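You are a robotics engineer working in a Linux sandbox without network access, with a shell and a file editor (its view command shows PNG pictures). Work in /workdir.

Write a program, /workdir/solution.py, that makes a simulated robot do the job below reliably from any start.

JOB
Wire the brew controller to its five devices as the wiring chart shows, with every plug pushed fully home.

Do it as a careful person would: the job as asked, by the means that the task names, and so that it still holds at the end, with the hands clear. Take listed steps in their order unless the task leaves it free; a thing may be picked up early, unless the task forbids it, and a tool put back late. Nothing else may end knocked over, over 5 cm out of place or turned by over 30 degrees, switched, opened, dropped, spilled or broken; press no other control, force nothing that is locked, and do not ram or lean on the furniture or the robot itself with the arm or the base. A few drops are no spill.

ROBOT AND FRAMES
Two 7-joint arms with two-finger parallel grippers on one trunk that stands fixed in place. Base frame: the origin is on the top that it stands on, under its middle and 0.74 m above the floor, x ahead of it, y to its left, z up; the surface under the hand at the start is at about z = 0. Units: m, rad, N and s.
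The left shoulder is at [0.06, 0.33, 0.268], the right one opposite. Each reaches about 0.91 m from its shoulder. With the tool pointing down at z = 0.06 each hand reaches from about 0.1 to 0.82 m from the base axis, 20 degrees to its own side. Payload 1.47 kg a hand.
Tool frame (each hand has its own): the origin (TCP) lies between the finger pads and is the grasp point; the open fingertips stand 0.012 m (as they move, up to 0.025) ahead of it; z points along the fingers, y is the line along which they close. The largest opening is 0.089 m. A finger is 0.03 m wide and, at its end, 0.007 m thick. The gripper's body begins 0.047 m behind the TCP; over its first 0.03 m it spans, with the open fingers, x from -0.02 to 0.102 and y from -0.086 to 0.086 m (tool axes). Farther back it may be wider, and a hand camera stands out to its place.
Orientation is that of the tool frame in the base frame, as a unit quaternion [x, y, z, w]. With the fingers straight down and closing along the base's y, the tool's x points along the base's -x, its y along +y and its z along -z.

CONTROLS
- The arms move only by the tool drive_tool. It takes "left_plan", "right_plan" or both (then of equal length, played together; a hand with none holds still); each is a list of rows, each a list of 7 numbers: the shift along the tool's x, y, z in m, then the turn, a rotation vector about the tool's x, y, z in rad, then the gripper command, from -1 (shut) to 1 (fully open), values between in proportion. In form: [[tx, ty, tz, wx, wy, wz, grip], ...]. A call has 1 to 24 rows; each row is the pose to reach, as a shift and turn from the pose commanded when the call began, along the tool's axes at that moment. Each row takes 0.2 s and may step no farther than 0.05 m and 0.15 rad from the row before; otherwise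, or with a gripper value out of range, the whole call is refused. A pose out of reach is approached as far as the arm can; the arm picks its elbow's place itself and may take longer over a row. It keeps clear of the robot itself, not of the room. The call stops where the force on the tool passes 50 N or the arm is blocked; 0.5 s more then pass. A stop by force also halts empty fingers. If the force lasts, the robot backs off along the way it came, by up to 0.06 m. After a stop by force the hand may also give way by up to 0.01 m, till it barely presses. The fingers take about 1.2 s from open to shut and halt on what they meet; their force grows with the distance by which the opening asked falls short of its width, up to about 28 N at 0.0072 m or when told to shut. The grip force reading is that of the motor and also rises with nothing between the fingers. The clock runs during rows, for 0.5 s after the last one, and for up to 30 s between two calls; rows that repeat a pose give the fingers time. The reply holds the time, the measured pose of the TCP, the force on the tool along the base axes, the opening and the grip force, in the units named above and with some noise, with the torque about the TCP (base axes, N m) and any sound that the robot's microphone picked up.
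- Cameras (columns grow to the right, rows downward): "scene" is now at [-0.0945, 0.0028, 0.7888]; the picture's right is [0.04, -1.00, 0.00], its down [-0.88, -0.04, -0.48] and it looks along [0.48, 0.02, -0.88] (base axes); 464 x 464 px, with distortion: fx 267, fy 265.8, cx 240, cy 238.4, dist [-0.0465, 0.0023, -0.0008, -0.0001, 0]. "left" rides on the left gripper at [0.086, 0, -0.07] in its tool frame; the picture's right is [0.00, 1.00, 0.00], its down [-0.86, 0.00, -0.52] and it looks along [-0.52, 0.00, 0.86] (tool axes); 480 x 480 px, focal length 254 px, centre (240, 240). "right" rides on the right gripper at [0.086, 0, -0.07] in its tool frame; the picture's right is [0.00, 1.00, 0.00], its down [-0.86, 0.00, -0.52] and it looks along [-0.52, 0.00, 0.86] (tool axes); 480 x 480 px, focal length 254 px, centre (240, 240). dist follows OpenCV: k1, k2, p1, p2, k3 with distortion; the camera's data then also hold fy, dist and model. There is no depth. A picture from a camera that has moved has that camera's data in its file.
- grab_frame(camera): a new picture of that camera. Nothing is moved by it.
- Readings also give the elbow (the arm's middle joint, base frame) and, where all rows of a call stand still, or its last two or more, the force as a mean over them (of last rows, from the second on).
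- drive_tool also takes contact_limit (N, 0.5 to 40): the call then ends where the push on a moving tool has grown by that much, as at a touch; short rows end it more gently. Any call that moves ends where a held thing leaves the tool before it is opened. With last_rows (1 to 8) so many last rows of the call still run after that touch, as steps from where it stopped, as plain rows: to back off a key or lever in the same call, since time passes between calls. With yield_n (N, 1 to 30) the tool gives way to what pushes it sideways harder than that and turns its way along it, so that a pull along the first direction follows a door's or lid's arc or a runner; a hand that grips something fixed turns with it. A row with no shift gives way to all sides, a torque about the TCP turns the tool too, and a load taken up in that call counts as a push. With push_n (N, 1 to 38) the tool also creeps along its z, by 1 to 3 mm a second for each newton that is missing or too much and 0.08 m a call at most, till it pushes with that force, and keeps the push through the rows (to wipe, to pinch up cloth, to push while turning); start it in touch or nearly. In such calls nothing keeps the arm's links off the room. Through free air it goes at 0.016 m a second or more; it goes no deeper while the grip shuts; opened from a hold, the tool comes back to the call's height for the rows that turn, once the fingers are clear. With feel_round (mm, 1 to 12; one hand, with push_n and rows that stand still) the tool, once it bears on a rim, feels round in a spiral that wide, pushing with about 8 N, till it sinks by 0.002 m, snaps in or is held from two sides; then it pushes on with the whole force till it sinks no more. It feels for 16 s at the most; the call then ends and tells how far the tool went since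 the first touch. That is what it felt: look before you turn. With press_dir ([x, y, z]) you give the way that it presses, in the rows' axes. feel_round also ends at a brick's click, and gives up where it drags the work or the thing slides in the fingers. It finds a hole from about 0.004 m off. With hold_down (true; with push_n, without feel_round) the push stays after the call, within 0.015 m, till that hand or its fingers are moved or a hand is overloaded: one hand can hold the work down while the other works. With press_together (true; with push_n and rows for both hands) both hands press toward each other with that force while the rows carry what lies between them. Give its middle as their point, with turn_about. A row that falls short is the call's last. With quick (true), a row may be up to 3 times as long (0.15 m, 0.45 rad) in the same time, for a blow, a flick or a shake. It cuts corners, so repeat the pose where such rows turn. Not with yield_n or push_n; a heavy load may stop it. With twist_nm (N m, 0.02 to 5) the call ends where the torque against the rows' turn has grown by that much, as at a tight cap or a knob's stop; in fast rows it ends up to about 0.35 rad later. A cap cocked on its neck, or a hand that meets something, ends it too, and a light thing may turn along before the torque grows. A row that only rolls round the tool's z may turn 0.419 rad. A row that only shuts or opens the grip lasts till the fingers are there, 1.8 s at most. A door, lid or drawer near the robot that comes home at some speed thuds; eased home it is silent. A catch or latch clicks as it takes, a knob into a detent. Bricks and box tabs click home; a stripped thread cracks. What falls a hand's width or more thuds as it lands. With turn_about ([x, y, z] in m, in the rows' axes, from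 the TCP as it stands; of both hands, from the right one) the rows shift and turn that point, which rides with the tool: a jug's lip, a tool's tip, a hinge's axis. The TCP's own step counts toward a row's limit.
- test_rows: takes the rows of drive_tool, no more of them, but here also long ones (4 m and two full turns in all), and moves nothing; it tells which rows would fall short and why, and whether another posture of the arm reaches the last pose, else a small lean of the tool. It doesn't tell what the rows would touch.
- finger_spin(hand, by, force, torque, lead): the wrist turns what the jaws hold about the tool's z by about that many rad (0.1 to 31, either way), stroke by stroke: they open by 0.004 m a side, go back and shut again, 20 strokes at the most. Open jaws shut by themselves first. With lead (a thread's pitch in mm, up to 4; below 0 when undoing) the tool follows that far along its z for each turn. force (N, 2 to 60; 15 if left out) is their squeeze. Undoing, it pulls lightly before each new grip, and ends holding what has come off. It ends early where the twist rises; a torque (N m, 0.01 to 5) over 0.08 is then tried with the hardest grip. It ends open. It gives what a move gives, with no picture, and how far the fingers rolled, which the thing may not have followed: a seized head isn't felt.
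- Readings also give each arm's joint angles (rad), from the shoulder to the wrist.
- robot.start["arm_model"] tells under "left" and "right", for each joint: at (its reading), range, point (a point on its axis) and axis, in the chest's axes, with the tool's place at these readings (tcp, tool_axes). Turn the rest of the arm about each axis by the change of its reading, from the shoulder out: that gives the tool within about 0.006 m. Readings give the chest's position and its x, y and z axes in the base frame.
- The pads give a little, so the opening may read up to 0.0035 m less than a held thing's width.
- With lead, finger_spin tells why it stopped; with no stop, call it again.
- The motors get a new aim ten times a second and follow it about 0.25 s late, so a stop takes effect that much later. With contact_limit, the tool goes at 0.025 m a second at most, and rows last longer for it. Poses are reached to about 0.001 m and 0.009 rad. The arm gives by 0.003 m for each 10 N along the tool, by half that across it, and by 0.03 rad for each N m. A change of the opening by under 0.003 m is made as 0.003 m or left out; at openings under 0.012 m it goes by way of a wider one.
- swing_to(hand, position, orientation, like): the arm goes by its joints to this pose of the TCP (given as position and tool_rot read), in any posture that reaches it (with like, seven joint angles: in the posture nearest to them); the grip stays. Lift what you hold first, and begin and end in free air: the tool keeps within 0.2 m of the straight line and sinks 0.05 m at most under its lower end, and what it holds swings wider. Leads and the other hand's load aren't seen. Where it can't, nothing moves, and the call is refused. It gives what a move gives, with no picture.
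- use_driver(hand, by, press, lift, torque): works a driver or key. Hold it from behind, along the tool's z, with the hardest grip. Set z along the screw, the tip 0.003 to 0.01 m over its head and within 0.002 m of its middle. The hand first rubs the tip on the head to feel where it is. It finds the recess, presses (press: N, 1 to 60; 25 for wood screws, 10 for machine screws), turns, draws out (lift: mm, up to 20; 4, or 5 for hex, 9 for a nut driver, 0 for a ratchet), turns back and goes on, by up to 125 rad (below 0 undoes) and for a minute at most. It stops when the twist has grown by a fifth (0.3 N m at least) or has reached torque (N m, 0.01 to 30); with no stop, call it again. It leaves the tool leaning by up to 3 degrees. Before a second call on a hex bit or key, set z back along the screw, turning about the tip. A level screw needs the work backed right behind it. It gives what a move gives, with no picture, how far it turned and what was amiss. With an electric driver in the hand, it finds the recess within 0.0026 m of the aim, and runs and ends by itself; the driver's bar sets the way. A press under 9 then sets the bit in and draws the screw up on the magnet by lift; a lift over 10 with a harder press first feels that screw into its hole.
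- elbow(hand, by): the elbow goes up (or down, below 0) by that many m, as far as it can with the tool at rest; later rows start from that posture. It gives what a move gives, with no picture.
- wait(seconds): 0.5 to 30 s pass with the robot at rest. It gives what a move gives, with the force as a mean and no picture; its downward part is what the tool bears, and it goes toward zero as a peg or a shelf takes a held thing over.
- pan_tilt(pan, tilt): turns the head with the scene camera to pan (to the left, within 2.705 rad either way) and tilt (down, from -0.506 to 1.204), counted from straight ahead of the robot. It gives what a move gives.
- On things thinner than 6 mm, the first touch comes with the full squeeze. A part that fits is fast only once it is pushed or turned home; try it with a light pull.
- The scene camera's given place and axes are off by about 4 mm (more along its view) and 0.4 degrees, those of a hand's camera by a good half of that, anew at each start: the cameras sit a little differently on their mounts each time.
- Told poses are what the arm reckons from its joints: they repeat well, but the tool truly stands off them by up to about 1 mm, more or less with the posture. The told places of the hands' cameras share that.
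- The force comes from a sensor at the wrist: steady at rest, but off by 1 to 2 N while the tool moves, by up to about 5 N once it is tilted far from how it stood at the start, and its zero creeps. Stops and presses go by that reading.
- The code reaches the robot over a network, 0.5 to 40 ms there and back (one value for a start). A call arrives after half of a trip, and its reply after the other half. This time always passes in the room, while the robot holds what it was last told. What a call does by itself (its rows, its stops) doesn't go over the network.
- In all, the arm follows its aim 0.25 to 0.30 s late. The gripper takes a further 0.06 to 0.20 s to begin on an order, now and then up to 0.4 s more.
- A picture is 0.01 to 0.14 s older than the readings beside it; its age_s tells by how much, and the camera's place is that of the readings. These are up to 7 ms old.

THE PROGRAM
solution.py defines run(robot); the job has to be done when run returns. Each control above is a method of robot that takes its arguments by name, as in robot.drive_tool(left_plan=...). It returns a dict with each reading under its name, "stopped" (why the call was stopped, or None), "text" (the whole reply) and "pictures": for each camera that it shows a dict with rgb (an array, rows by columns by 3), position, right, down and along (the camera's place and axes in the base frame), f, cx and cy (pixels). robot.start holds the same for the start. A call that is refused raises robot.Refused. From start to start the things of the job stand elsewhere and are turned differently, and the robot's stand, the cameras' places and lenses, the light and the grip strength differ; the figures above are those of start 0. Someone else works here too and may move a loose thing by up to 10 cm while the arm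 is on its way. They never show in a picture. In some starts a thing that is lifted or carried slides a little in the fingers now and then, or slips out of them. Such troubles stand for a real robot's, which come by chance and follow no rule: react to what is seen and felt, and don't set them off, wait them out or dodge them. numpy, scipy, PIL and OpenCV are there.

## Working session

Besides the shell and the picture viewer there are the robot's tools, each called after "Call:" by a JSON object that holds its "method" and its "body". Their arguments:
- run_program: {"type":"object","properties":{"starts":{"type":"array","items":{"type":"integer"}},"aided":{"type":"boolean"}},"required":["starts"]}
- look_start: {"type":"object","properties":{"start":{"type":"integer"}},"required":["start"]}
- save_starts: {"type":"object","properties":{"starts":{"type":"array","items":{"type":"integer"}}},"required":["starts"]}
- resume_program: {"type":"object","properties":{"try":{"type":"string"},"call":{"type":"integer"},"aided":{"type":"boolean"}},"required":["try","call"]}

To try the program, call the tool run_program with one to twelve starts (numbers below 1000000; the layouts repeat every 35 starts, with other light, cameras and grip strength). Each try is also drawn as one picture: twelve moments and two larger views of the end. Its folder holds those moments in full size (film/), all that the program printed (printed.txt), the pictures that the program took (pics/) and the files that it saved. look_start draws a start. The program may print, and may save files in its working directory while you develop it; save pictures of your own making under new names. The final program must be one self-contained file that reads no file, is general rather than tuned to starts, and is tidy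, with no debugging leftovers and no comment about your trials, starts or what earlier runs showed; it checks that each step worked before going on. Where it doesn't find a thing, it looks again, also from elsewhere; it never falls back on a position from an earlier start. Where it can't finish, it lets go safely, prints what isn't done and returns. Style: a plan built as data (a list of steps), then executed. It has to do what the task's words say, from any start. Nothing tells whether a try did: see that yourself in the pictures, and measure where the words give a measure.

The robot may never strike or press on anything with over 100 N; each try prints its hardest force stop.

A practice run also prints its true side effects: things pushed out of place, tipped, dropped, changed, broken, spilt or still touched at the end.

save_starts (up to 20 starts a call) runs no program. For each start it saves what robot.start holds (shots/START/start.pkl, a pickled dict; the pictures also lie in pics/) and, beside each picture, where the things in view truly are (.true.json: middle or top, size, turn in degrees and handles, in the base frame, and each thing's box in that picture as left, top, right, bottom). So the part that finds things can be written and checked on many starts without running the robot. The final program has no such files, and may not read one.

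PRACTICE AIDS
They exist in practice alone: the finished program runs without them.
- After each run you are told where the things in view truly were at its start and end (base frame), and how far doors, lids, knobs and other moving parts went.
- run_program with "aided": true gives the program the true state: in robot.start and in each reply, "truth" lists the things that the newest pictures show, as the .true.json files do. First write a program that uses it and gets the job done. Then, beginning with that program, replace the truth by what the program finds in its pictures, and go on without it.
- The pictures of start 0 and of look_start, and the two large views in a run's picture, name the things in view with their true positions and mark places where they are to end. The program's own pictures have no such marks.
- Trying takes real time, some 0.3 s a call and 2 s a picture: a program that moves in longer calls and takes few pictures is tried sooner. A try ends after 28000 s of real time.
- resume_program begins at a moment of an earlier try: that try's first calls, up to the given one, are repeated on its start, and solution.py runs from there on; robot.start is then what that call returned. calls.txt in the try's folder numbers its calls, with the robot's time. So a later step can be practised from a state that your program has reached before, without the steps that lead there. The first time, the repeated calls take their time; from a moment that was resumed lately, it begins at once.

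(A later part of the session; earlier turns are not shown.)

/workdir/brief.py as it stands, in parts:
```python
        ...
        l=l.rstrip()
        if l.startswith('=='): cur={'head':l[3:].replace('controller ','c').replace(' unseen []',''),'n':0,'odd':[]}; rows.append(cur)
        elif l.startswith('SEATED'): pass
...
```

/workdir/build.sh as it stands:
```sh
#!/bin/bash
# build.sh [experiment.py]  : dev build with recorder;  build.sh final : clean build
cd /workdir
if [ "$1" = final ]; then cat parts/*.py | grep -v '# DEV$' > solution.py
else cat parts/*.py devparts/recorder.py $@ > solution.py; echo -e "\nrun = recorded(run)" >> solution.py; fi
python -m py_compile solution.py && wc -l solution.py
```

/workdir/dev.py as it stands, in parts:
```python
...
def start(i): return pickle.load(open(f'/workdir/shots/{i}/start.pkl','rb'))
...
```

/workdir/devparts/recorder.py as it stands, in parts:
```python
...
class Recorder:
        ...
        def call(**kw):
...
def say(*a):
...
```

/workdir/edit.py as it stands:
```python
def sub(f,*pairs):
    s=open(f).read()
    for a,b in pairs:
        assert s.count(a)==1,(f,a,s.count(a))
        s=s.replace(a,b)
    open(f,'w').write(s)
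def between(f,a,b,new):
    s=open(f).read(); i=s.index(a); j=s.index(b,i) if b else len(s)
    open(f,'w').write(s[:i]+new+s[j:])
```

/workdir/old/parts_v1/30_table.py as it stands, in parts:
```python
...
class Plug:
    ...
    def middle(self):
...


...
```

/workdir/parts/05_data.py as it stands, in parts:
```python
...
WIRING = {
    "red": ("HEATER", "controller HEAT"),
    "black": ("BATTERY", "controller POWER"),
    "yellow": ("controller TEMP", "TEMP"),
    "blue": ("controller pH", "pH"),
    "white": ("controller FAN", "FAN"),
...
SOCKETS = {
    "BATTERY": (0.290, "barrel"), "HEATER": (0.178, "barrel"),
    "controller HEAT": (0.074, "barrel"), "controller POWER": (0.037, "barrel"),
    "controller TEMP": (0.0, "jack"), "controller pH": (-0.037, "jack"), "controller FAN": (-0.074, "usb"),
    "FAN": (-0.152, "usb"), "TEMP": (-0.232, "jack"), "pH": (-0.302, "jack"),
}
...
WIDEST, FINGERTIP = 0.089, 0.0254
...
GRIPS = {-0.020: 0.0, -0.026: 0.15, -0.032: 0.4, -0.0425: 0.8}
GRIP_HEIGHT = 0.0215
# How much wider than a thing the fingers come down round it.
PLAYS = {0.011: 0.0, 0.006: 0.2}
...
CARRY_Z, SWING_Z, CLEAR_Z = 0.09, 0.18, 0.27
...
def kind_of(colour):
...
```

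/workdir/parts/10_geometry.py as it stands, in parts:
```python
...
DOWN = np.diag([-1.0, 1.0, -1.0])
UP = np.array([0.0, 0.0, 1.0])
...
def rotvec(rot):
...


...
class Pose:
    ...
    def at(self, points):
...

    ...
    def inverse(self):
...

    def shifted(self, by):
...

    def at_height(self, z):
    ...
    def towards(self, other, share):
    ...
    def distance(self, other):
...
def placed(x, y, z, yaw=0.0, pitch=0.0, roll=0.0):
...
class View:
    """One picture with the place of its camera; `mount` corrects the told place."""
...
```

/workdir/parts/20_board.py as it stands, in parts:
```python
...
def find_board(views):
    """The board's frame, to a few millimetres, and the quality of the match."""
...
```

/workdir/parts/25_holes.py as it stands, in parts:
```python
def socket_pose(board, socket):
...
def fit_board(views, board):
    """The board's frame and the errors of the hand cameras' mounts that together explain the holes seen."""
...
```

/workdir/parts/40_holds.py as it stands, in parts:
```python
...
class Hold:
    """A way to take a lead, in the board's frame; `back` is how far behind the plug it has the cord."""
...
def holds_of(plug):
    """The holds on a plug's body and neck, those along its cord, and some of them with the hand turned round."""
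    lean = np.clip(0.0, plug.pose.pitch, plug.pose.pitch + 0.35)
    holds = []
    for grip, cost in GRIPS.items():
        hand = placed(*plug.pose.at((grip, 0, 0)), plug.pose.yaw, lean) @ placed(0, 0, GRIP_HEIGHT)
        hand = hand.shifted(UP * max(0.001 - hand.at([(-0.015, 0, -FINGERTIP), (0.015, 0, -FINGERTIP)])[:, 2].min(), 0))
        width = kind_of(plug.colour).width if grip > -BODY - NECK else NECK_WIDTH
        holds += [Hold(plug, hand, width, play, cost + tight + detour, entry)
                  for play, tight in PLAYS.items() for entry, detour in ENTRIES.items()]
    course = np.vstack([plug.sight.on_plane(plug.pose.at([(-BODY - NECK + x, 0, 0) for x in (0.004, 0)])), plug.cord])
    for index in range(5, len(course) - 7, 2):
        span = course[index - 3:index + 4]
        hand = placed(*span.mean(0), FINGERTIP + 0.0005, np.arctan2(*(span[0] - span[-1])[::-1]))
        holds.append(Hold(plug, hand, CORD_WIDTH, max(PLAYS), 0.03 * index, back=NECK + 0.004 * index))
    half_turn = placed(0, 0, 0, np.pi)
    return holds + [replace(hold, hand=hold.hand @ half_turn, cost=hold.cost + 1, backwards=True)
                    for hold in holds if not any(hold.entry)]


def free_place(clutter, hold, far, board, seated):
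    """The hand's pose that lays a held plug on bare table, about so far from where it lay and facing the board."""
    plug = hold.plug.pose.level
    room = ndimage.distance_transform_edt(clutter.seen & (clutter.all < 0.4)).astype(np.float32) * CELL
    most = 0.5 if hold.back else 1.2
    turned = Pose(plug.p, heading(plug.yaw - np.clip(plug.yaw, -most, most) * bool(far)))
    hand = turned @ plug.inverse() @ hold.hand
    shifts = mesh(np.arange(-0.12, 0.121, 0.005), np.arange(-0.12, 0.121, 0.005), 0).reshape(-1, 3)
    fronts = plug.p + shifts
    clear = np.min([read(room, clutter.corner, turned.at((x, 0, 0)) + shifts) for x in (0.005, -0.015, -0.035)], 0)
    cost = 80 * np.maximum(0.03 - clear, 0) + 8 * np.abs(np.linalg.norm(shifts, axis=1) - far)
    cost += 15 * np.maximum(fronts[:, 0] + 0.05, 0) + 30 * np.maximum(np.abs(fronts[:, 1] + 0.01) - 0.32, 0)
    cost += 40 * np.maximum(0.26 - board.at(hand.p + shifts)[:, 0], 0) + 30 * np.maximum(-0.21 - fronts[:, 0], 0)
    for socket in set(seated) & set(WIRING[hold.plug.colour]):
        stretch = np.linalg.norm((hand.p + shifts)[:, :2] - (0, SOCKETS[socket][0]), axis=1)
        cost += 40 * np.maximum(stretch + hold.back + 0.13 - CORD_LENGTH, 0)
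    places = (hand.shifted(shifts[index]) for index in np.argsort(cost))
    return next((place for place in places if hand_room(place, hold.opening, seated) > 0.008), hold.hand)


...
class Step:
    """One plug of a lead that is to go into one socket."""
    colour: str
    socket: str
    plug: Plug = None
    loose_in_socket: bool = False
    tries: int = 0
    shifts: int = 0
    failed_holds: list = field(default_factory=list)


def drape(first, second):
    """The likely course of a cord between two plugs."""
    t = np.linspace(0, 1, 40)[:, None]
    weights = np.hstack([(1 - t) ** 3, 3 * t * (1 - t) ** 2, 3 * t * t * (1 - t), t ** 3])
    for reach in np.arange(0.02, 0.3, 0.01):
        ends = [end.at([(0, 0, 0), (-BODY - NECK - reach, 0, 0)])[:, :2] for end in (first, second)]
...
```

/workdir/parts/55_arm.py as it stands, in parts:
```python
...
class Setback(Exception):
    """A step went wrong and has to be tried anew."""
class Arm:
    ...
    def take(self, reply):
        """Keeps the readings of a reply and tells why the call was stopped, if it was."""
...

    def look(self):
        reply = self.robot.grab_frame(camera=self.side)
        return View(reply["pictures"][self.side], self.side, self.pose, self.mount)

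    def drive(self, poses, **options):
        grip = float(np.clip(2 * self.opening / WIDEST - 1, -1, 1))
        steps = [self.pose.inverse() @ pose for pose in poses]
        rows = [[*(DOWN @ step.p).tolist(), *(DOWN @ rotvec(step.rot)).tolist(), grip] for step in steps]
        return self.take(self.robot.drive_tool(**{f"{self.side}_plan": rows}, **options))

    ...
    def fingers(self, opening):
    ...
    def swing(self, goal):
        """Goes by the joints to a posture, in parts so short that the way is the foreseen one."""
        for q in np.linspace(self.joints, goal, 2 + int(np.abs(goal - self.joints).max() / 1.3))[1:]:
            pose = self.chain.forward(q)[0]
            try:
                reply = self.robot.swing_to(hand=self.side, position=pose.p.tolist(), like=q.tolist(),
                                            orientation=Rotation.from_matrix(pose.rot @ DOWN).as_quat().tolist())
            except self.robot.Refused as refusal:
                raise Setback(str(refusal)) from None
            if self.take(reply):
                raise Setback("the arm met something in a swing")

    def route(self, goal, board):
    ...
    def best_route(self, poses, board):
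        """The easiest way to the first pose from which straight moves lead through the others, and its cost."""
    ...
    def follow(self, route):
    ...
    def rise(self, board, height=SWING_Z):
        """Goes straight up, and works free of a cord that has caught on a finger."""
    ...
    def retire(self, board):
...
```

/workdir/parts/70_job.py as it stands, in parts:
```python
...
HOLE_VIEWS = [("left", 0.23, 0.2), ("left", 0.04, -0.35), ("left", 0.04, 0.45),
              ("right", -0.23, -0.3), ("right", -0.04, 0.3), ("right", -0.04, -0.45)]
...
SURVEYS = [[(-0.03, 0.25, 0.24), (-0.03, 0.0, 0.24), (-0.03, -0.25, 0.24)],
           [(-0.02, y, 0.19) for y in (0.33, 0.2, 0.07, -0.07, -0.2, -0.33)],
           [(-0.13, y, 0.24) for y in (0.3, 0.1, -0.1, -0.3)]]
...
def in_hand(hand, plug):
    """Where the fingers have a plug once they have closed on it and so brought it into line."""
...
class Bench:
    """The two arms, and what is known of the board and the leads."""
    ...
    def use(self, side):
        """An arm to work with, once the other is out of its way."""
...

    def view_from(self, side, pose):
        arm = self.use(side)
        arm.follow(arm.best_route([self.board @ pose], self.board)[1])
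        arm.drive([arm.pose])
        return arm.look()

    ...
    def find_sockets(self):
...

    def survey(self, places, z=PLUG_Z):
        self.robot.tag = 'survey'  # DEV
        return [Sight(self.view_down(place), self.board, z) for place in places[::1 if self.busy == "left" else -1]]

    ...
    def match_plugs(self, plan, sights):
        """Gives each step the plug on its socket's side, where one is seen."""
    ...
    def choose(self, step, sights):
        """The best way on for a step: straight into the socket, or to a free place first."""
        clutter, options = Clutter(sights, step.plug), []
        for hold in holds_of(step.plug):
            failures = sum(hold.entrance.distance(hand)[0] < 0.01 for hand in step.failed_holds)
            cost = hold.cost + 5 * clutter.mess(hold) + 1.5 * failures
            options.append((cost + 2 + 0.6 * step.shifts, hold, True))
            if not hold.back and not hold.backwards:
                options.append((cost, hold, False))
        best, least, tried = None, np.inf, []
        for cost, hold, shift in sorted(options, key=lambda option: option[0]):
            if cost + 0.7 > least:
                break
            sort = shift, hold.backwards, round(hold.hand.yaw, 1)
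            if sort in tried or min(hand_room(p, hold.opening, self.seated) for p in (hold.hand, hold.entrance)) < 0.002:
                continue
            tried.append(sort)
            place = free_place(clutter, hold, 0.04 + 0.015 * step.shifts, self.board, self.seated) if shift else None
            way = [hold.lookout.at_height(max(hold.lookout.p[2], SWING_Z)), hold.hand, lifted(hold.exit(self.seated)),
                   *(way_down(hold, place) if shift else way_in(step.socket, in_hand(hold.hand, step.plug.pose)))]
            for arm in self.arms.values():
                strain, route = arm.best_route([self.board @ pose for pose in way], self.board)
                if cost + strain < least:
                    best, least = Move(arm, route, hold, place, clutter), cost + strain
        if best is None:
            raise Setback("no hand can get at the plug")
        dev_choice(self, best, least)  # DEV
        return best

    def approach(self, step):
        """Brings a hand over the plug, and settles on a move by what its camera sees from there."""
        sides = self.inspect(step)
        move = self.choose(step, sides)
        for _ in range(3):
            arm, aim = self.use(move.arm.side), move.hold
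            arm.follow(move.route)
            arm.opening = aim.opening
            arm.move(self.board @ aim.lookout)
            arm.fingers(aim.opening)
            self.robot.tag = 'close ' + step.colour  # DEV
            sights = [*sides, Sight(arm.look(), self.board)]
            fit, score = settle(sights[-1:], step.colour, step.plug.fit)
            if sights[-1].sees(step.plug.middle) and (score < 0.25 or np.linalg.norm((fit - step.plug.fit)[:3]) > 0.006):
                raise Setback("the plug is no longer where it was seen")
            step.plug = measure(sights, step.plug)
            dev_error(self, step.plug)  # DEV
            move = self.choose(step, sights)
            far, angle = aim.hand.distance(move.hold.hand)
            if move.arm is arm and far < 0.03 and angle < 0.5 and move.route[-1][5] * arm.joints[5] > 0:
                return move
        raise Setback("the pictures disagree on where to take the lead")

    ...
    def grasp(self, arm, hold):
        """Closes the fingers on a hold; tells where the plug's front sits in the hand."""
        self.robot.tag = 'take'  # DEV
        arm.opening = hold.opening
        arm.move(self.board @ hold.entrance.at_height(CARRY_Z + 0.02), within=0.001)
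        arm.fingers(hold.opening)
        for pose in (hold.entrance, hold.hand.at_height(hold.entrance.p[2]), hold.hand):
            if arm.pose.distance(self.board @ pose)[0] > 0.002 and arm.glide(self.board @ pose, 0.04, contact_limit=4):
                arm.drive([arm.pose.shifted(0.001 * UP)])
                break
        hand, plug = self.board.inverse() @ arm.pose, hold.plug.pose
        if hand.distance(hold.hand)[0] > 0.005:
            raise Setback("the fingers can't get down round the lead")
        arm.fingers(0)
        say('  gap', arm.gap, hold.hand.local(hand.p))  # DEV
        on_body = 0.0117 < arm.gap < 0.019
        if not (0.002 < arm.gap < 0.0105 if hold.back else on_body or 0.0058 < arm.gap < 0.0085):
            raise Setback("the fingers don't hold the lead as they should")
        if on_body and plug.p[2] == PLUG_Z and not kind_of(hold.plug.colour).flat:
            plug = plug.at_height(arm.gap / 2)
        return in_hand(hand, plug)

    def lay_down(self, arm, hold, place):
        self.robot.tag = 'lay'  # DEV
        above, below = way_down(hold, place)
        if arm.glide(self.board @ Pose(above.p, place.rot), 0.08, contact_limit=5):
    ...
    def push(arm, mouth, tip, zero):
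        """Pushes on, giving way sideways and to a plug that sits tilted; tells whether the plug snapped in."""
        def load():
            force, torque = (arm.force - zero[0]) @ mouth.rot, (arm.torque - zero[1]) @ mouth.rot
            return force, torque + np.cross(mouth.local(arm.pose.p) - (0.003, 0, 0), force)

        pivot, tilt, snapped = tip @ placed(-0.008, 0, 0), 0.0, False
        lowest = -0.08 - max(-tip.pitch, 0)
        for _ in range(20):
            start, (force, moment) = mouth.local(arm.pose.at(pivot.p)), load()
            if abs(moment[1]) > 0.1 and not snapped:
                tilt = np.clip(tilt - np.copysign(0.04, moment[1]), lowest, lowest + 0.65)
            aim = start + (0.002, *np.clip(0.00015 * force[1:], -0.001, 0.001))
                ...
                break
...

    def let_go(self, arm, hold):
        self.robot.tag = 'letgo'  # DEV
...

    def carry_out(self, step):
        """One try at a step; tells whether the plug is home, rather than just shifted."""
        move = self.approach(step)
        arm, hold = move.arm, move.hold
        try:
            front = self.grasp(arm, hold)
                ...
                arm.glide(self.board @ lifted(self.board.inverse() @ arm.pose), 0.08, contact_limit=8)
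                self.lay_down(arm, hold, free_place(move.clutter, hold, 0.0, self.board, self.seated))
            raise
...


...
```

View /workdir/tmp/a.png

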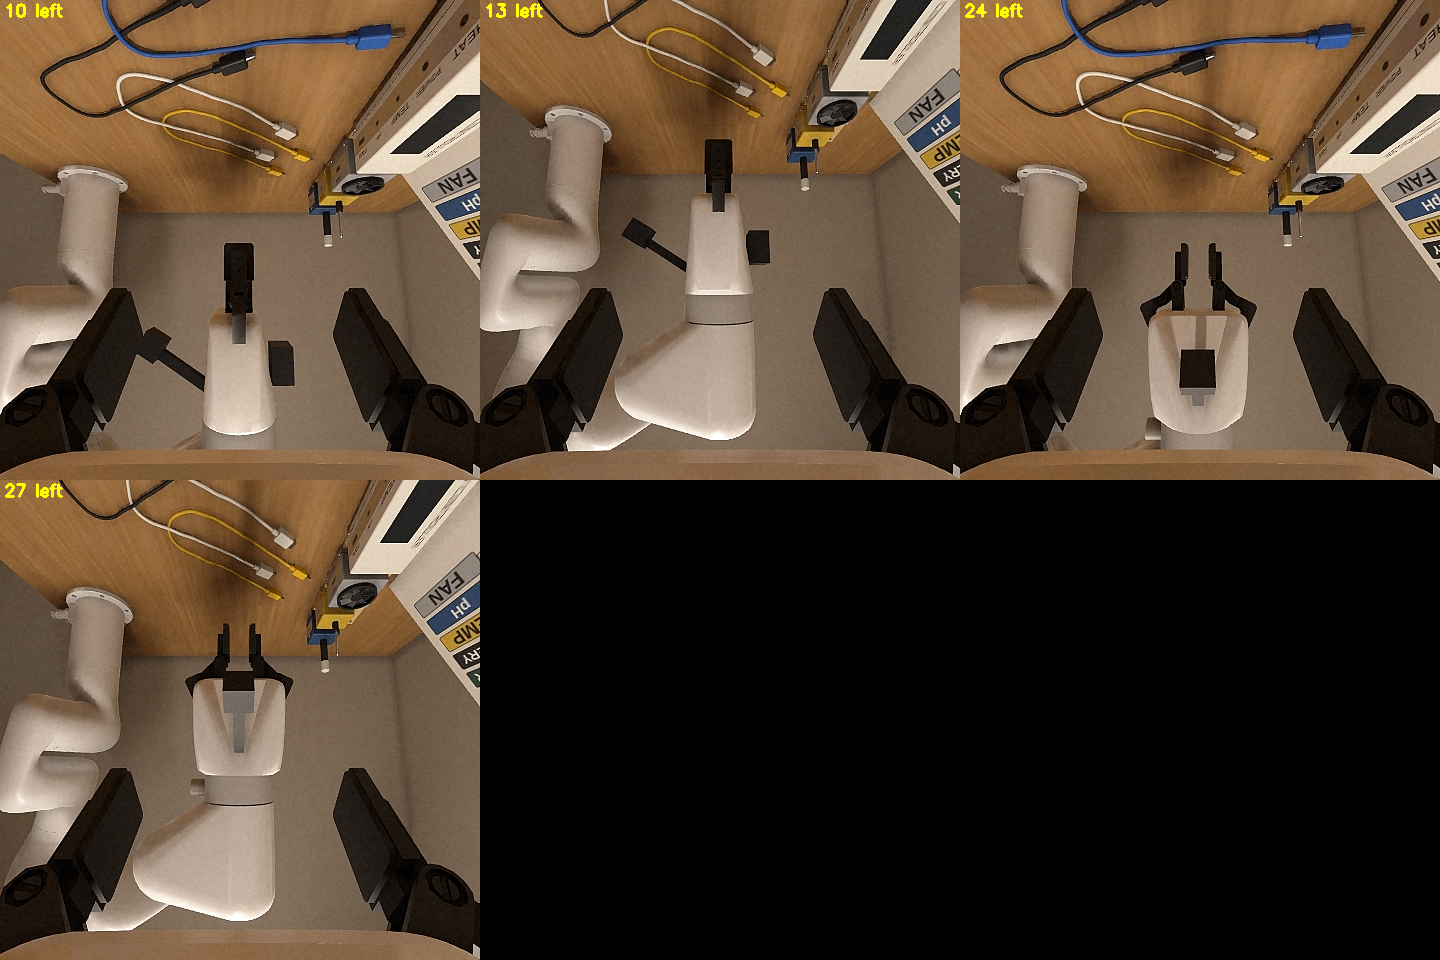

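```bash
cd /workdir && cat > devparts/pad.py <<'E'

def run(robot):
    bench = Bench(robot); bench.find_sockets()
    plan = [Step(colour, socket) for colour, sockets in WIRING.items() for socket in sockets]
    bench.match_plugs(plan, bench.survey(SURVEYS[0]))
    for step in plan:
        if step.socket not in ('HEATER','FAN'): continue
        move = bench.approach(step); arm = move.arm; P = step.plug.pose
        for x in (-0.056,-0.052,-0.049,-0.046,-0.043,-0.040,-0.038,-0.036,-0.034,-0.032,-0.030,-0.028):
            arm.opening = 0.026
            arm.move(bench.board @ P @ placed(x,0,GRIP_HEIGHT), 0.05, within=0.0007)
            arm.fingers(0); g = arm.gap; arm.fingers(0.026); arm.look()
            t = min((t for t in robot.truth if t['name']==step.colour+' plug'), key=lambda t: np.linalg.norm(t['centre']-arm.pose.p))
            k = kind_of(step.colour)
            say(step.colour, x, 'gap', g, 'true tcp from front', (arm.pose.p-t['centre'])@arm.pose.rot[:,0]-(t['size'][2]/2-k.tip))
        arm.rise(bench.board)
E
./build.sh devparts/pad.py
```

```text
1377 solution.py
```

Call:
{"method": "run_program", "body": {"starts": [0], "aided": true}}

```text
start 0: the program ran to its end; ended at 225 s after 188 calls; force stops 0; side effects: none; picture: runs/018_start0/film.png
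truly, at the start (base frame, m): red lead middle [0.263, 0.216, 0.003]; red plug middle [0.388, 0.271, 0.007], turned -79.0 degrees; red plug middle [0.391, 0.205, 0.007], turned -80.0 degrees; black lead middle [0.279, 0.141, 0.004]; black plug middle [0.403, 0.142, 0.007], turned -105.0 degrees; black plug middle [0.404, 0.079, 0.007], turned -105.0 degrees; blue lead middle [0.296, 0.038, 0.003]; blue plug middle [0.431, 0.027, 0.007], turned -109.0 degrees; blue plug middle [0.409, -0.037, 0.007], turned -109.0 degrees; white lead middle [0.261, -0.125, 0.003]; white plug middle [0.391, -0.095, 0.007], turned -92.0 degrees; white plug middle [0.388, -0.163, 0.007], turned -92.0 degrees; yellow lead middle [0.175, -0.219, 0.003]; yellow plug middle [0.309, -0.208, 0.007], turned -100.0 degrees; yellow plug middle [0.298, -0.275, 0.007], turned -100.0 degrees; airlock bell middle [0.395, 0.385, 0.019], turned -90.0 degrees
truly, at the end (base frame, m): red lead middle [0.264, 0.216, 0.003]; red plug middle [0.389, 0.27, 0.007], turned -78.0 degrees; red plug middle [0.391, 0.205, 0.007], turned -80.0 degrees; black lead middle [0.279, 0.141, 0.004]; black plug middle [0.403, 0.142, 0.007], turned -105.0 degrees; black plug middle [0.404, 0.079, 0.007], turned -105.0 degrees; blue lead middle [0.296, 0.038, 0.003]; blue plug middle [0.431, 0.027, 0.007], turned -109.0 degrees; blue plug middle [0.409, -0.037, 0.007], turned -109.0 degrees; white lead middle [0.262, -0.125, 0.003]; white plug middle [0.391, -0.095, 0.007], turned -92.0 degrees; white plug middle [0.391, -0.163, 0.007], turned -90.0 degrees; yellow lead middle [0.175, -0.219, 0.003]; yellow plug middle [0.309, -0.208, 0.007], turned -100.0 degrees; yellow plug middle [0.298, -0.275, 0.007], turned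 -100.0 degrees; wiring chart middle [0.681, 0.0, 0.133], turned -90.0 degrees
```

```bash
cd /workdir && cat runs/018_start0/dev.txt
```

```text
board 0.727 [0.464, -0.0006, -0.0] -0.0009 15
  choose 43 left cost 0.15 mess 0.00 grip -0.020     to None
  seen red 0.86 tilt 90 err [-0.2, -1.2, -0.5] 1
  choose 47 left cost 0.10 mess 0.00 grip -0.020     to None
red -0.056 gap 0.0032 true tcp from front -0.0565
red -0.052 gap 0.0032 true tcp from front -0.0523
red -0.049 gap 0.0032 true tcp from front -0.05
red -0.046 gap 0.0073 true tcp from front -0.0478
red -0.043 gap 0.0073 true tcp from front -0.0443
red -0.04 gap 0.0073 true tcp from front -0.0418
red -0.038 gap 0.0129 true tcp from front -0.0391
red -0.036 gap 0.0129 true tcp from front -0.0368
red -0.034 gap 0.0133 true tcp from front -0.0355
red -0.032 gap 0.0133 true tcp from front -0.0328
red -0.03 gap 0.0129 true tcp from front -0.0308
red -0.028 gap 0.0129 true tcp from front -0.0287
  choose 122 right cost 0.37 mess 0.00 grip -0.020     to None
  seen white 0.83 tilt 90 err [0.9, -0.5, -0.5] 1
  choose 130 right cost 0.07 mess 0.00 grip -0.020     to None
white -0.056 gap 0.0032 true tcp from front -0.0548
white -0.052 gap 0.0032 true tcp from front -0.0513
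white -0.049 gap 0.0032 true tcp from front -0.0491
white -0.046 gap 0.0073 true tcp from front -0.0464
white -0.043 gap 0.0073 true tcp from front -0.0431
white -0.04 gap 0.0073 true tcp from front -0.0407
white -0.038 gap 0.0073 true tcp from front -0.0407
white -0.036 gap 0.0171 true tcp from front -0.0377
white -0.034 gap 0.0171 true tcp from front -0.0358
white -0.032 gap 0.0168 true tcp from front -0.0345
white -0.03 gap 0.0171 true tcp from front -0.0324
white -0.028 gap 0.0171 true tcp from front -0.0305
```

```bash
cd /workdir && python - <<'E'
from edit import *
sub('parts/40_holds.py',
("""        hand = placed(*plug.pose.at((grip, 0, 0)), plug.pose.yaw, lean) @ placed(0, 0, GRIP_HEIGHT)
        hand = hand.shifted(UP * max(0.001 - hand.at([(-0.015, 0, -FINGERTIP), (0.015, 0, -FINGERTIP)])[:, 2].min(), 0))
""","""        hand = placed(*plug.pose.at((grip, 0, 0)), plug.pose.yaw, lean)
        corner = FINGERTIP * np.cos(lean) + 0.015 * np.abs(np.sin(lean))
        height = corner + max(0.0026 - 0.004 * abs(lean), plug.middle[2] - 0.022)
        hand = hand @ placed(0, 0, (height - hand.p[2]) / np.cos(lean))
"""),
("""def free_place(clutter, hold, far, board, seated):
    \"\"\"The hand's pose that lays a held plug on bare table, about so far from where it lay and facing the board.\"\"\"""",
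"""def free_place(clutter, hold, wish, board, seated):
    \"\"\"The hand's pose that lays a held plug on bare table, shifted about as wished and turned towards the board.\"\"\""""),
("* bool(far)))","* np.any(wish)))"),
("cost = 80 * np.maximum(0.03 - clear, 0) + 8 * np.abs(np.linalg.norm(shifts, axis=1) - far)","cost = 60 * np.maximum(0.02 - clear, 0) + 15 * np.linalg.norm(shifts - wish, axis=1)"),
("cost += 15 * np.maximum(fronts[:, 0] + 0.05, 0)","cost += 25 * np.maximum(fronts[:, 0] + 0.045, 0)"),
("""    tries: int = 0
    shifts: int = 0
    failed_holds: list = field(default_factory=list)
""","""    tries: int = 0
    shifts: int = 0
    failed_holds: list = field(default_factory=list)
    failed_arms: list = field(default_factory=list)

    def shift_wanted(self):
        \"\"\"Away from the board and a little towards the socket, which keeps the cord from twisting.\"\"\"
        aside = np.clip(SOCKETS[self.socket][0] - self.plug.middle[1], -0.02, 0.02)
        return np.array([-0.045, aside, 0]) * (1 + 0.4 * self.shifts)
"""))
sub('parts/05_data.py',("GRIP_HEIGHT = 0.0215\n",""))
sub('parts/55_arm.py',
("""        steps = [self.pose.inverse() @ pose for pose in poses]
        rows = [[*(DOWN @ step.p).tolist(), *(DOWN @ rotvec(step.rot)).tolist(), grip] for step in steps]
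""","""        far, angle = self.pose.distance(poses[0])
        lead_in = np.linspace(0, 1, 2 + int(max(far / 0.04, angle / 0.12)))[1:-1]
        steps = [self.pose.inverse() @ pose for pose in [self.pose.towards(poses[0], s) for s in lead_in] + poses]
        rows = [[*(DOWN @ step.p).tolist(), *(DOWN @ rotvec(step.rot)).tolist(), grip] for step in steps]
"""),
("return self.take(self.robot.drive_tool(**{f\"{self.side}_plan\": rows}, **options))","return self.call(self.robot.drive_tool, **{f\"{self.side}_plan\": rows}, **options)"),
("""    def look(self):""","""    def call(self, control, **arguments):
        try:
            return self.take(control(**arguments))
        except self.robot.Refused as refusal:
            raise Setback(str(refusal)) from None

    def look(self):"""),
("""            try:
                reply = self.robot.swing_to(hand=self.side, position=pose.p.tolist(), like=q.tolist(),
                                            orientation=Rotation.from_matrix(pose.rot @ DOWN).as_quat().tolist())
            except self.robot.Refused as refusal:
                raise Setback(str(refusal)) from None
            if self.take(reply):
""","""            if self.call(self.robot.swing_to, hand=self.side, position=pose.p.tolist(), like=q.tolist(),
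                         orientation=Rotation.from_matrix(pose.rot @ DOWN).as_quat().tolist()):
"""))
f='parts/70_job.py'
between(f,'    def view_from(','    def survey(','''    def view_from(self, pose, sides):
        """A picture by the first of the arms that can bring its hand to a pose."""
        for side in sides:
            route = self.arms[side].best_route([self.board @ pose], self.board)[1]
            if route:
                arm = self.use(side)
                arm.follow(route)
                arm.drive([arm.pose])
                return arm.look()
        raise Setback("no arm can look from there")

    def view_down(self, place):
        """A picture of the table from a place, by the arm that is out already unless the other is much nearer."""
        y = self.board.at(place)[1] + (0.13 if self.busy == "left" else -0.13)
        return self.view_from(placed(*place, 0, -0.25), ("left", "right") if y > 0 else ("right", "left"))

    def find_sockets(self):
        """Finds the board roughly, from farther off if need be, and then exactly by its sockets' holes."""
        views = [View(picture) for picture in self.robot.start["pictures"].values()]
        for pan in (None, 0.0, 0.35, -0.35):
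            if pan is not None:
                for arm in self.arms.values():
                    arm.retire(self.board)
                self.robot.pan_tilt(pan=pan, tilt=0.95)
                views.append(View(self.robot.grab_frame(camera="scene")["pictures"]["scene"]))
            self.board, match = find_board(views)
            if match < 0.45:
                continue
            self.robot.tag = 'holes'  # DEV
            close = [self.view_from(placed(0, y, 0, yaw) @ placed(-0.045, 0, 0.115, 0, 0.3), [side])
                     for side, y, yaw in HOLE_VIEWS]
            self.board, mounts, holes = fit_board(close, self.board)
            say('board', match, self.board.p, self.board.yaw, len(holes))  # DEV
            if all(sum(side == seer for seer, _ in holes) >= 4 for side in self.arms):
                for side, arm in self.arms.items():
                    arm.mount = mounts[side]
                return
        raise Setback("the sockets are not to be found")

''')
sub(f,
("free_place(clutter, hold, 0.04 + 0.015 * step.shifts, self.board, self.seated)","free_place(clutter, hold, step.shift_wanted(), self.board, self.seated)"),
("""                if cost + strain < least:
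""","""                strain += 0.5 * step.failed_arms.count(arm)
                if cost + strain < least:
"""),
("""            arm.follow(move.route)
            arm.opening = aim.opening
            arm.move(self.board @ aim.lookout)
            arm.fingers(aim.opening)
""","""            self.hover(step, move)
"""),
("""    def approach(self, step):""","""    def hover(self, step, move):
        try:
            move.arm.follow(move.route)
            move.arm.opening = move.hold.opening
            move.arm.move(self.board @ move.hold.lookout)
            move.arm.fingers(move.hold.opening)
        except Setback:
            step.failed_arms.append(move.arm)
            raise

    def approach(self, step):"""),
("""            plug = plug.at_height(arm.gap / 2)
        return in_hand(hand, plug)
""","""            plug = plug.at_height(arm.gap / 2)
        front = in_hand(hand, plug)
        if not on_body:
            front.p[0] = max(front.p[0], -min(GRIPS))
        return front
"""),
("""        pivot, tilt, snapped = tip @ placed(-0.008, 0, 0), 0.0, False
        lowest = -0.08 - max(-tip.pitch, 0)
""","""        pivot, snapped = tip @ placed(-0.008, 0, 0), False
        tilt = (arm.pose @ tip).pitch
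        tilt *= abs(tilt) > 0.07
"""),
("tilt = np.clip(tilt - np.copysign(0.04, moment[1]), lowest, lowest + 0.65)","tilt = np.clip(tilt - np.copysign(0.04, moment[1]), tip.pitch - 0.16, min(tip.pitch + 0.55, 0.32))"),
("""    def let_go(self, arm, hold):""","""    def press_home(self, step):
        \"\"\"Takes a plug that stands out of its socket and pushes it all the way in.\"\"\"
        kind, mouth = kind_of(step.colour), socket_pose(self.board, step.socket)
        hold = Hold(step.plug, step.plug.pose @ placed(max(GRIPS), 0, FINGERTIP - 0.004), kind.width, max(PLAYS), 0)
        way = [self.board @ pose for pose in (hold.hand.at_height(SWING_Z), hold.hand)]
        (_, route), arm = min(((arm.best_route(way, self.board), arm) for arm in self.arms.values()),
                              key=lambda option: option[0][0])
        self.use(arm.side).follow(route)
        try:
            tip = self.grasp(arm, hold) @ placed(kind.tip, 0, 0)
            arm.heard = []
            self.push(arm, mouth, tip, (arm.force, arm.torque))
        finally:
            self.let_go(arm, hold)

    def let_go(self, arm, hold):"""),
("""        move = self.approach(step)
        arm, hold = move.arm, move.hold
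""","""        move = self.approach(step)
        arm, hold = move.arm, move.hold
"""),
("free_place(move.clutter, hold, 0.0, self.board","free_place(move.clutter, hold, np.zeros(3), self.board"),
)
E
cat > devparts/neck.py <<'E'

GRIPS = {-0.020: 5.0, -0.0425: 0.0}
E
./build.sh devparts/neck.py
```

```text
1418 solution.py
```

Call:
{"method": "run_program", "body": {"starts": [5,6], "aided": true}}

```text
start 5: the program ran to its end; ended at 3042 s after 1785 calls; force stops 1, the hardest at 50 N; side effects: none; picture: runs/019_start5/film.png
truly, at the start (base frame, m): red lead middle [0.25, 0.275, 0.003]; red plug middle [0.38, 0.248, 0.007], turned -117.0 degrees; red plug middle [0.349, 0.187, 0.007], turned -117.0 degrees; black lead middle [0.353, 0.18, 0.003]; black plug middle [0.464, 0.254, 0.007], turned -71.0 degrees; black plug middle [0.486, 0.19, 0.007], turned -71.0 degrees; blue lead middle [0.277, 0.022, 0.003]; blue plug middle [0.41, 0.046, 0.007], turned -94.0 degrees; blue plug middle [0.405, -0.022, 0.007], turned -95.0 degrees; white lead middle [0.321, -0.124, 0.004]; white plug middle [0.442, -0.073, 0.007], turned -76.0 degrees; white plug middle [0.453, -0.138, 0.007], turned -86.0 degrees; yellow lead middle [0.275, -0.201, 0.003]; yellow plug middle [0.409, -0.202, 0.007], turned -102.0 degrees; yellow plug middle [0.393, -0.267, 0.007], turned -105.0 degrees; airlock bell middle [0.355, 0.435, 0.019], turned -90.0 degrees
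truly, at the end (base frame, m): red lead middle [0.377, 0.179, 0.018]; red plug middle [0.502, 0.228, 0.042], turned -91.0 degrees; red plug middle [0.501, 0.124, 0.042], turned -91.0 degrees; black lead middle [0.389, 0.218, 0.021]; black plug middle [0.501, 0.34, 0.042], turned -89.0 degrees; black plug middle [0.501, 0.088, 0.042], turned -93.0 degrees; blue lead middle [0.392, -0.12, 0.021]; blue plug middle [0.504, 0.013, 0.042], turned -90.0 degrees; blue plug middle [0.504, -0.252, 0.042], turned -91.0 degrees; white lead middle [0.354, -0.038, 0.01]; white plug middle [0.501, -0.024, 0.042], turned -91.0 degrees; white plug middle [0.44, -0.139, 0.007], turned -122.0 degrees; yellow lead middle [0.387, -0.066, 0.024]; yellow plug middle [0.504, 0.05, 0.042], turned -90.0 degrees; yellow plug middle [0.504, -0.182, 0.042], turned -90.0 degrees; airlock bell middle [0.355, 0.435, 0.019], turned -90.0 degrees
Trying anew: the plug doesn't go home
Trying anew: the fingers can't get down round the lead
Trying anew: the plug doesn't go home
Trying anew: the plug doesn't go home
Trying anew: the plug doesn't go home
Trying anew: the plug doesn't go home
Trying anew: the plug doesn't go home
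Trying anew: the plug doesn't go home
Trying anew: the plug doesn't go home
Trying anew: the plug doesn't go home
Trying anew: the plug doesn't go home
Trying anew: the plug doesn't go home
Trying anew: the fingers can't get down round the lead
Trying anew: the plug doesn't go home
Trying anew: the plug doesn't go home
Not done: the white lead is not in FAN.

start 6: the program ran to its end; ended at 2571 s after 1551 calls; force stops 0; side effects: pressed on wallx- with the arm or base; picture: runs/019_start6/film.png
truly, at the start (base frame, m): red lead middle [0.169, 0.222, 0.003]; red plug middle [0.294, 0.265, 0.007], turned -86.0 degrees; red plug middle [0.299, 0.197, 0.007], turned -86.0 degrees; black lead middle [0.303, 0.127, 0.003]; black plug middle [0.429, 0.167, 0.007], turned -87.0 degrees; black plug middle [0.433, 0.099, 0.007], turned -87.0 degrees; blue lead middle [0.23, -0.008, 0.003]; blue plug middle [0.365, 0.001, 0.007], turned -101.0 degrees; blue plug middle [0.352, -0.066, 0.007], turned -101.0 degrees; white lead middle [0.248, -0.159, 0.003]; white plug middle [0.37, -0.108, 0.007], turned -82.0 degrees; white plug middle [0.379, -0.175, 0.007], turned -82.0 degrees; yellow lead middle [0.248, -0.33, 0.003]; yellow plug middle [0.346, -0.238, 0.007], turned -61.0 degrees; yellow plug middle [0.378, -0.298, 0.007], turned -61.0 degrees; airlock bell middle [0.395, 0.385, 0.019], turned -90.0 degrees
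truly, at the end (base frame, m): red lead middle [0.326, 0.121, 0.019]; red plug middle [0.451, 0.178, 0.041], turned -90.0 degrees; red plug middle [0.451, 0.074, 0.042], turned -90.0 degrees; black lead middle [0.34, 0.164, 0.02]; black plug middle [0.451, 0.29, 0.042], turned -91.0 degrees; black plug middle [0.452, 0.037, 0.042], turned -91.0 degrees; blue lead middle [0.344, -0.165, 0.027]; blue plug middle [0.454, -0.037, 0.042], turned -91.0 degrees; blue plug middle [0.454, -0.302, 0.042], turned -91.0 degrees; white lead middle [0.304, -0.173, 0.011]; white plug middle [0.377, -0.082, 0.007], turned -65.0 degrees; white plug middle [0.451, -0.153, 0.042], turned -87.0 degrees; yellow lead middle [0.337, -0.114, 0.021]; yellow plug middle [0.454, 0.0, 0.042], turned -90.0 degrees; yellow plug middle [0.454, -0.232, 0.042], turned -90.0 degrees; airlock bell middle [0.395, 0.385, 0.019], turned -90.0 degrees
Trying anew: the plug doesn't go home
Trying anew: the plug doesn't go home
Trying anew: the plug doesn't go home
Trying anew: the fingers don't hold the lead as they should
Trying anew: the plug doesn't go home
Trying anew: the plug doesn't go home
Trying anew: the plug doesn't go home
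Trying anew: the plug doesn't go home
Trying anew: the plug doesn't go home
Trying anew: the fingers can't get down round the lead
Trying anew: the plug doesn't go home
Trying anew: a cord is caught on the hand
Trying anew: the fingers can't get down round the lead
Trying anew: the plug doesn't go home
Trying anew: a cord is caught on the hand
Trying anew: the fingers can't get down round the lead
Trying anew: the fingers can't get down round the lead
Not done: the white lead is not in controller FAN.
```

```bash
cd /workdir && grep -hE '^==|touch|felt|pushed|PRINT|gap' runs/019_*/dev.txt | sed 's/controller /c/; s/unseen \[\]//' | awk '/^==/{printf "\n%s %s %s:",$2,$3,$4; next} /gap/{printf " gap %s",$2; next} /touch/{printf " T%s%s%s",$2,$3,$4; next} /felt/{printf " F%s%s%s%s",$2,$3,$4,$6; next} /pushed/{printf " P%s%s%s%s%s%s",$2,$3,$4,$6,$8,$12; next} {printf " %s",substr($0,19,40)}'
```

```text
40 blue cpH: gap 0.007 T[3.1,0.0,0.0] F[10.8,0.6,-2.2]1.1, P[15.7,-0.0,-2.2]2.5,[-21.4,snap']
89 blue pH: gap 0.007 T[2.3,-0.0,-0.1] F[12.2,-0.1,-0.7]1.5, P[16.1,-0.2,-0.6]0.1,[-18.4,snap']
143 white cFAN: gap 0.007 T[4.3,-0.1,-0.9] P[5.6,-0.5,-4.8]0.0,[-39.5,  the plug doesn't go home
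204 red cHEAT:  the fingers can't get down round the le
234 yellow cTEMP: gap 0.0033
273 yellow cTEMP: gap 0.007 T[0.3,0.5,-0.9] F[7.1,-0.9,2.0]0.4, P[15.7,0.2,-1.1]0.2,[-22.0,snap']
340 red cHEAT: gap 0.0033
374 red cHEAT: gap 0.007 T[2.9,-0.4,-0.6] F[7.5,-2.6,-1.2]1.2, P[11.6,-1.8,-3.1]0.0,[-22.2,snap']
427 black BATTERY: gap 0.007 T[3.0,-0.2,-0.0] F[8.0,0.0,-3.3]0.5, P[11.1,-0.2,-3.4]0.4,[-24.5,snap']
483 red HEATER: gap 0.007 T[2.4,0.4,-0.8] F[8.6,-1.0,-1.3]0.3, P[11.5,-1.0,-3.2]2.6,[-24.9,snap']
535 black cPOWER: gap 0.0033
569 black cPOWER: gap 0.007 T[2.6,-0.4,-0.8] F[7.7,2.7,-1.3]0.0, P[11.5,0.7,-1.5]0.1,[-19.1,snap']
623 white cFAN: gap 0.007 T[3.6,-0.5,-0.7] F[6.9,0.9,-0.9]0.9, P[11.9,0.2,-1.5]-0.0,[-20.4,snap']
674 white FAN: gap 0.007 T[2.8,-0.0,0.3] F[3.0,-2.1,-4.0]0.7, P[3.5,-2.7,-5.0]0.2,[-40.8,  the plug doesn't go home
743 white FAN: gap 0.007 T[1.5,0.8,-0.8] F[3.1,2.2,-1.1]0.5, P[3.4,1.1,-2.6]0.2,[-39.0,  the plug doesn't go home
812 white FAN: gap 0.007 T[1.9,0.6,-1.0] F[3.6,-0.0,-1.3]0.8, P[4.5,0.0,-3.6]0.3,[-39.7,  the plug doesn't go home
882 white FAN: gap 0.007 T[2.5,0.4,-0.2] F[3.6,0.6,-0.6]0.8, P[4.0,0.2,-2.4]0.1,[-40.0,  the plug doesn't go home
954 white FAN: gap 0.007 T[1.8,0.4,-0.6] F[3.7,0.7,-0.8]0.4, P[3.7,0.3,-3.3]2.6,[-39.1,  the plug doesn't go home
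1026 white FAN: gap 0.007 T[1.3,0.1,-0.9] F[3.7,0.7,-1.5]0.2, P[4.1,0.1,-3.3]0.2,[-40.0,  the plug doesn't go home
1099 white FAN: gap 0.007 T[2.7,-0.4,-1.3] F[3.6,0.3,-1.8]0.2, P[4.1,0.1,-3.1]0.2,[-39.6,  the plug doesn't go home
1171 white FAN: gap 0.007 T[1.5,-0.5,-1.2] F[4.0,0.5,-1.0]0.4, P[4.5,0.2,-3.0]0.1,[-39.7,  the plug doesn't go home
1239 white FAN: gap 0.007 T[2.2,0.1,-0.6] F[3.7,0.8,-0.3]0.6, P[4.2,0.2,-2.5]0.1,[-39.0,  the plug doesn't go home
1309 white FAN: gap 0.007 T[1.5,0.1,-0.0] F[3.9,0.7,-1.6]0.5, P[4.3,0.0,-3.6]0.2,[-38.7,  the plug doesn't go home
1381 yellow TEMP:  the fingers can't get down round the le
1417 white FAN: gap 0.007 T[2.8,-0.3,-0.5] F[3.7,-0.6,-1.2]0.8, P[4.5,-0.5,-2.7]0.2,[-39.5,  the plug doesn't go home
1488 yellow TEMP: gap 0.0033
1537 yellow TEMP: gap 0.007 T[4.8,0.1,-1.4] F[9.6,0.9,2.7]1.4, P[15.9,-0.3,-1.3]4.6,[-20.1,snap']
1596 white FAN: gap 0.007 T[2.0,-0.5,-0.8] F[3.3,0.6,-1.9]1.1, P[3.9,-0.1,-3.8]0.3,[-41.2,  the plug doesn't go home e white lead is not in FAN.
38 black cPOWER: gap 0.0072 T[2.7,-0.1,-0.5] F[7.1,-1.0,1.1]1.6, P[11.9,-0.8,-0.2]0.2,[-19.5,snap']
87 red cHEAT: gap 0.0072 T[4.0,-0.1,-0.7] F[10.4,0.6,-2.0]0.5, P[11.9,-0.1,-2.3]0.2,[-21.4,snap']
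137 black BATTERY: gap 0.0072 T[0.9,0.0,0.3] F[10.2,-0.2,-3.8]4.0, P[11.2,0.2,-5.3]0.2,[-22.7,snap']
188 red HEATER: gap 0.0072 T[4.3,0.3,-0.7] P[10.4,-0.1,-4.0]2.5,[-19.0,snap']
239 yellow TEMP: gap 0.0072 T[3.7,0.4,-0.1] F[10.5,0.2,0.5]1.6, P[15.5,0.2,-1.6]0.3,[-23.9,snap']
304 blue pH: gap 0.0072 T[2.3,-0.2,-0.5] F[14.1,-0.6,-1.1]1.9, P[15.8,-0.2,-1.2]0.4,[-20.7,snap']
360 white cFAN: gap 0.0072 T[2.8,-0.1,-0.1] F[3.5,1.3,-2.9]0.7, P[4.1,-0.7,-4.4]0.2,[-38.2,  the plug doesn't go home
418 white cFAN: gap 0.0072 T[3.0,0.5,-0.2] F[3.2,0.7,-1.0]0.8, P[3.9,-0.1,-2.8]-0.0,[-41.2,  the plug doesn't go home
478 white cFAN: gap 0.0072 T[3.4,-0.1,0.2] F[4.6,-0.9,-2.8]0.9, P[30.4,0.0,-2.3]1.6,[-0.4,  the plug doesn't go home
531 blue cpH: gap 0.0036  the fingers don't hold the lead as they
561 white FAN: gap 0.0072 T[4.1,-0.4,-0.4] P[11.1,-0.3,-2.4]0.3,[-22.0,snap']
623 yellow cTEMP: gap 0.0072 T[5.1,-0.2,0.1] F[11.0,-0.9,0.3]1.1, P[15.9,-0.2,-1.1]0.1,[-18.1,snap']
682 white cFAN: gap 0.0072 T[2.8,-0.1,0.3] F[3.4,0.4,-0.9]0.6, P[3.7,0.1,-2.4]0.2,[-38.0,  the plug doesn't go home
738 white cFAN: gap 0.0072 T[1.8,0.2,-0.1] F[4.7,0.4,-5.4]1.2, P[4.8,1.1,-5.7]-0.1,[-40.6,  the plug doesn't go home
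795 white cFAN: gap 0.0072 T[3.1,0.2,0.4] F[3.0,0.9,-1.8]1.4, P[3.4,-0.3,-3.5]2.4,[-38.1,  the plug doesn't go home
855 white cFAN: gap 0.0072 T[2.1,0.2,-0.2] F[3.3,0.9,-0.6]0.5, P[3.8,0.2,-3.6]-0.0,[-40.6,  the plug doesn't go home
916 white cFAN: gap 0.0072 T[2.6,0.0,-1.3] F[3.5,-0.1,-1.9]0.7, P[4.1,-0.6,-4.1]5.2,[-39.1,  the plug doesn't go home
976 blue cpH:  the fingers can't get down round the le
1005 white cFAN: gap 0.0072 T[3.3,-0.1,0.2] F[3.2,0.3,-1.4]0.7, P[4.2,-0.1,-3.3]0.7,[-39.4,  the plug doesn't go home
1063 blue cpH: gap 0.0033  a cord is caught on the hand
1128 blue cpH:  the fingers can't get down round the le
1158 white cFAN: gap 0.0072 T[2.6,0.2,-0.3] F[3.0,1.3,-0.7]0.6, P[3.7,0.1,-3.0]0.1,[-39.6,  the plug doesn't go home
1216 blue cpH: gap 0.0033  a cord is caught on the hand
1279 blue cpH: gap 0.0033
1319 white cFAN:  the fingers can't get down round the le
1351 white cFAN:  the fingers can't get down round the le
1380 blue cpH: gap 0.0069 T[1.8,-0.4,0.2] F[11.1,0.7,-1.2]2.1, P[15.7,0.3,-2.2]2.3,[-22.4,snap'] e white lead is not in cFAN.
```

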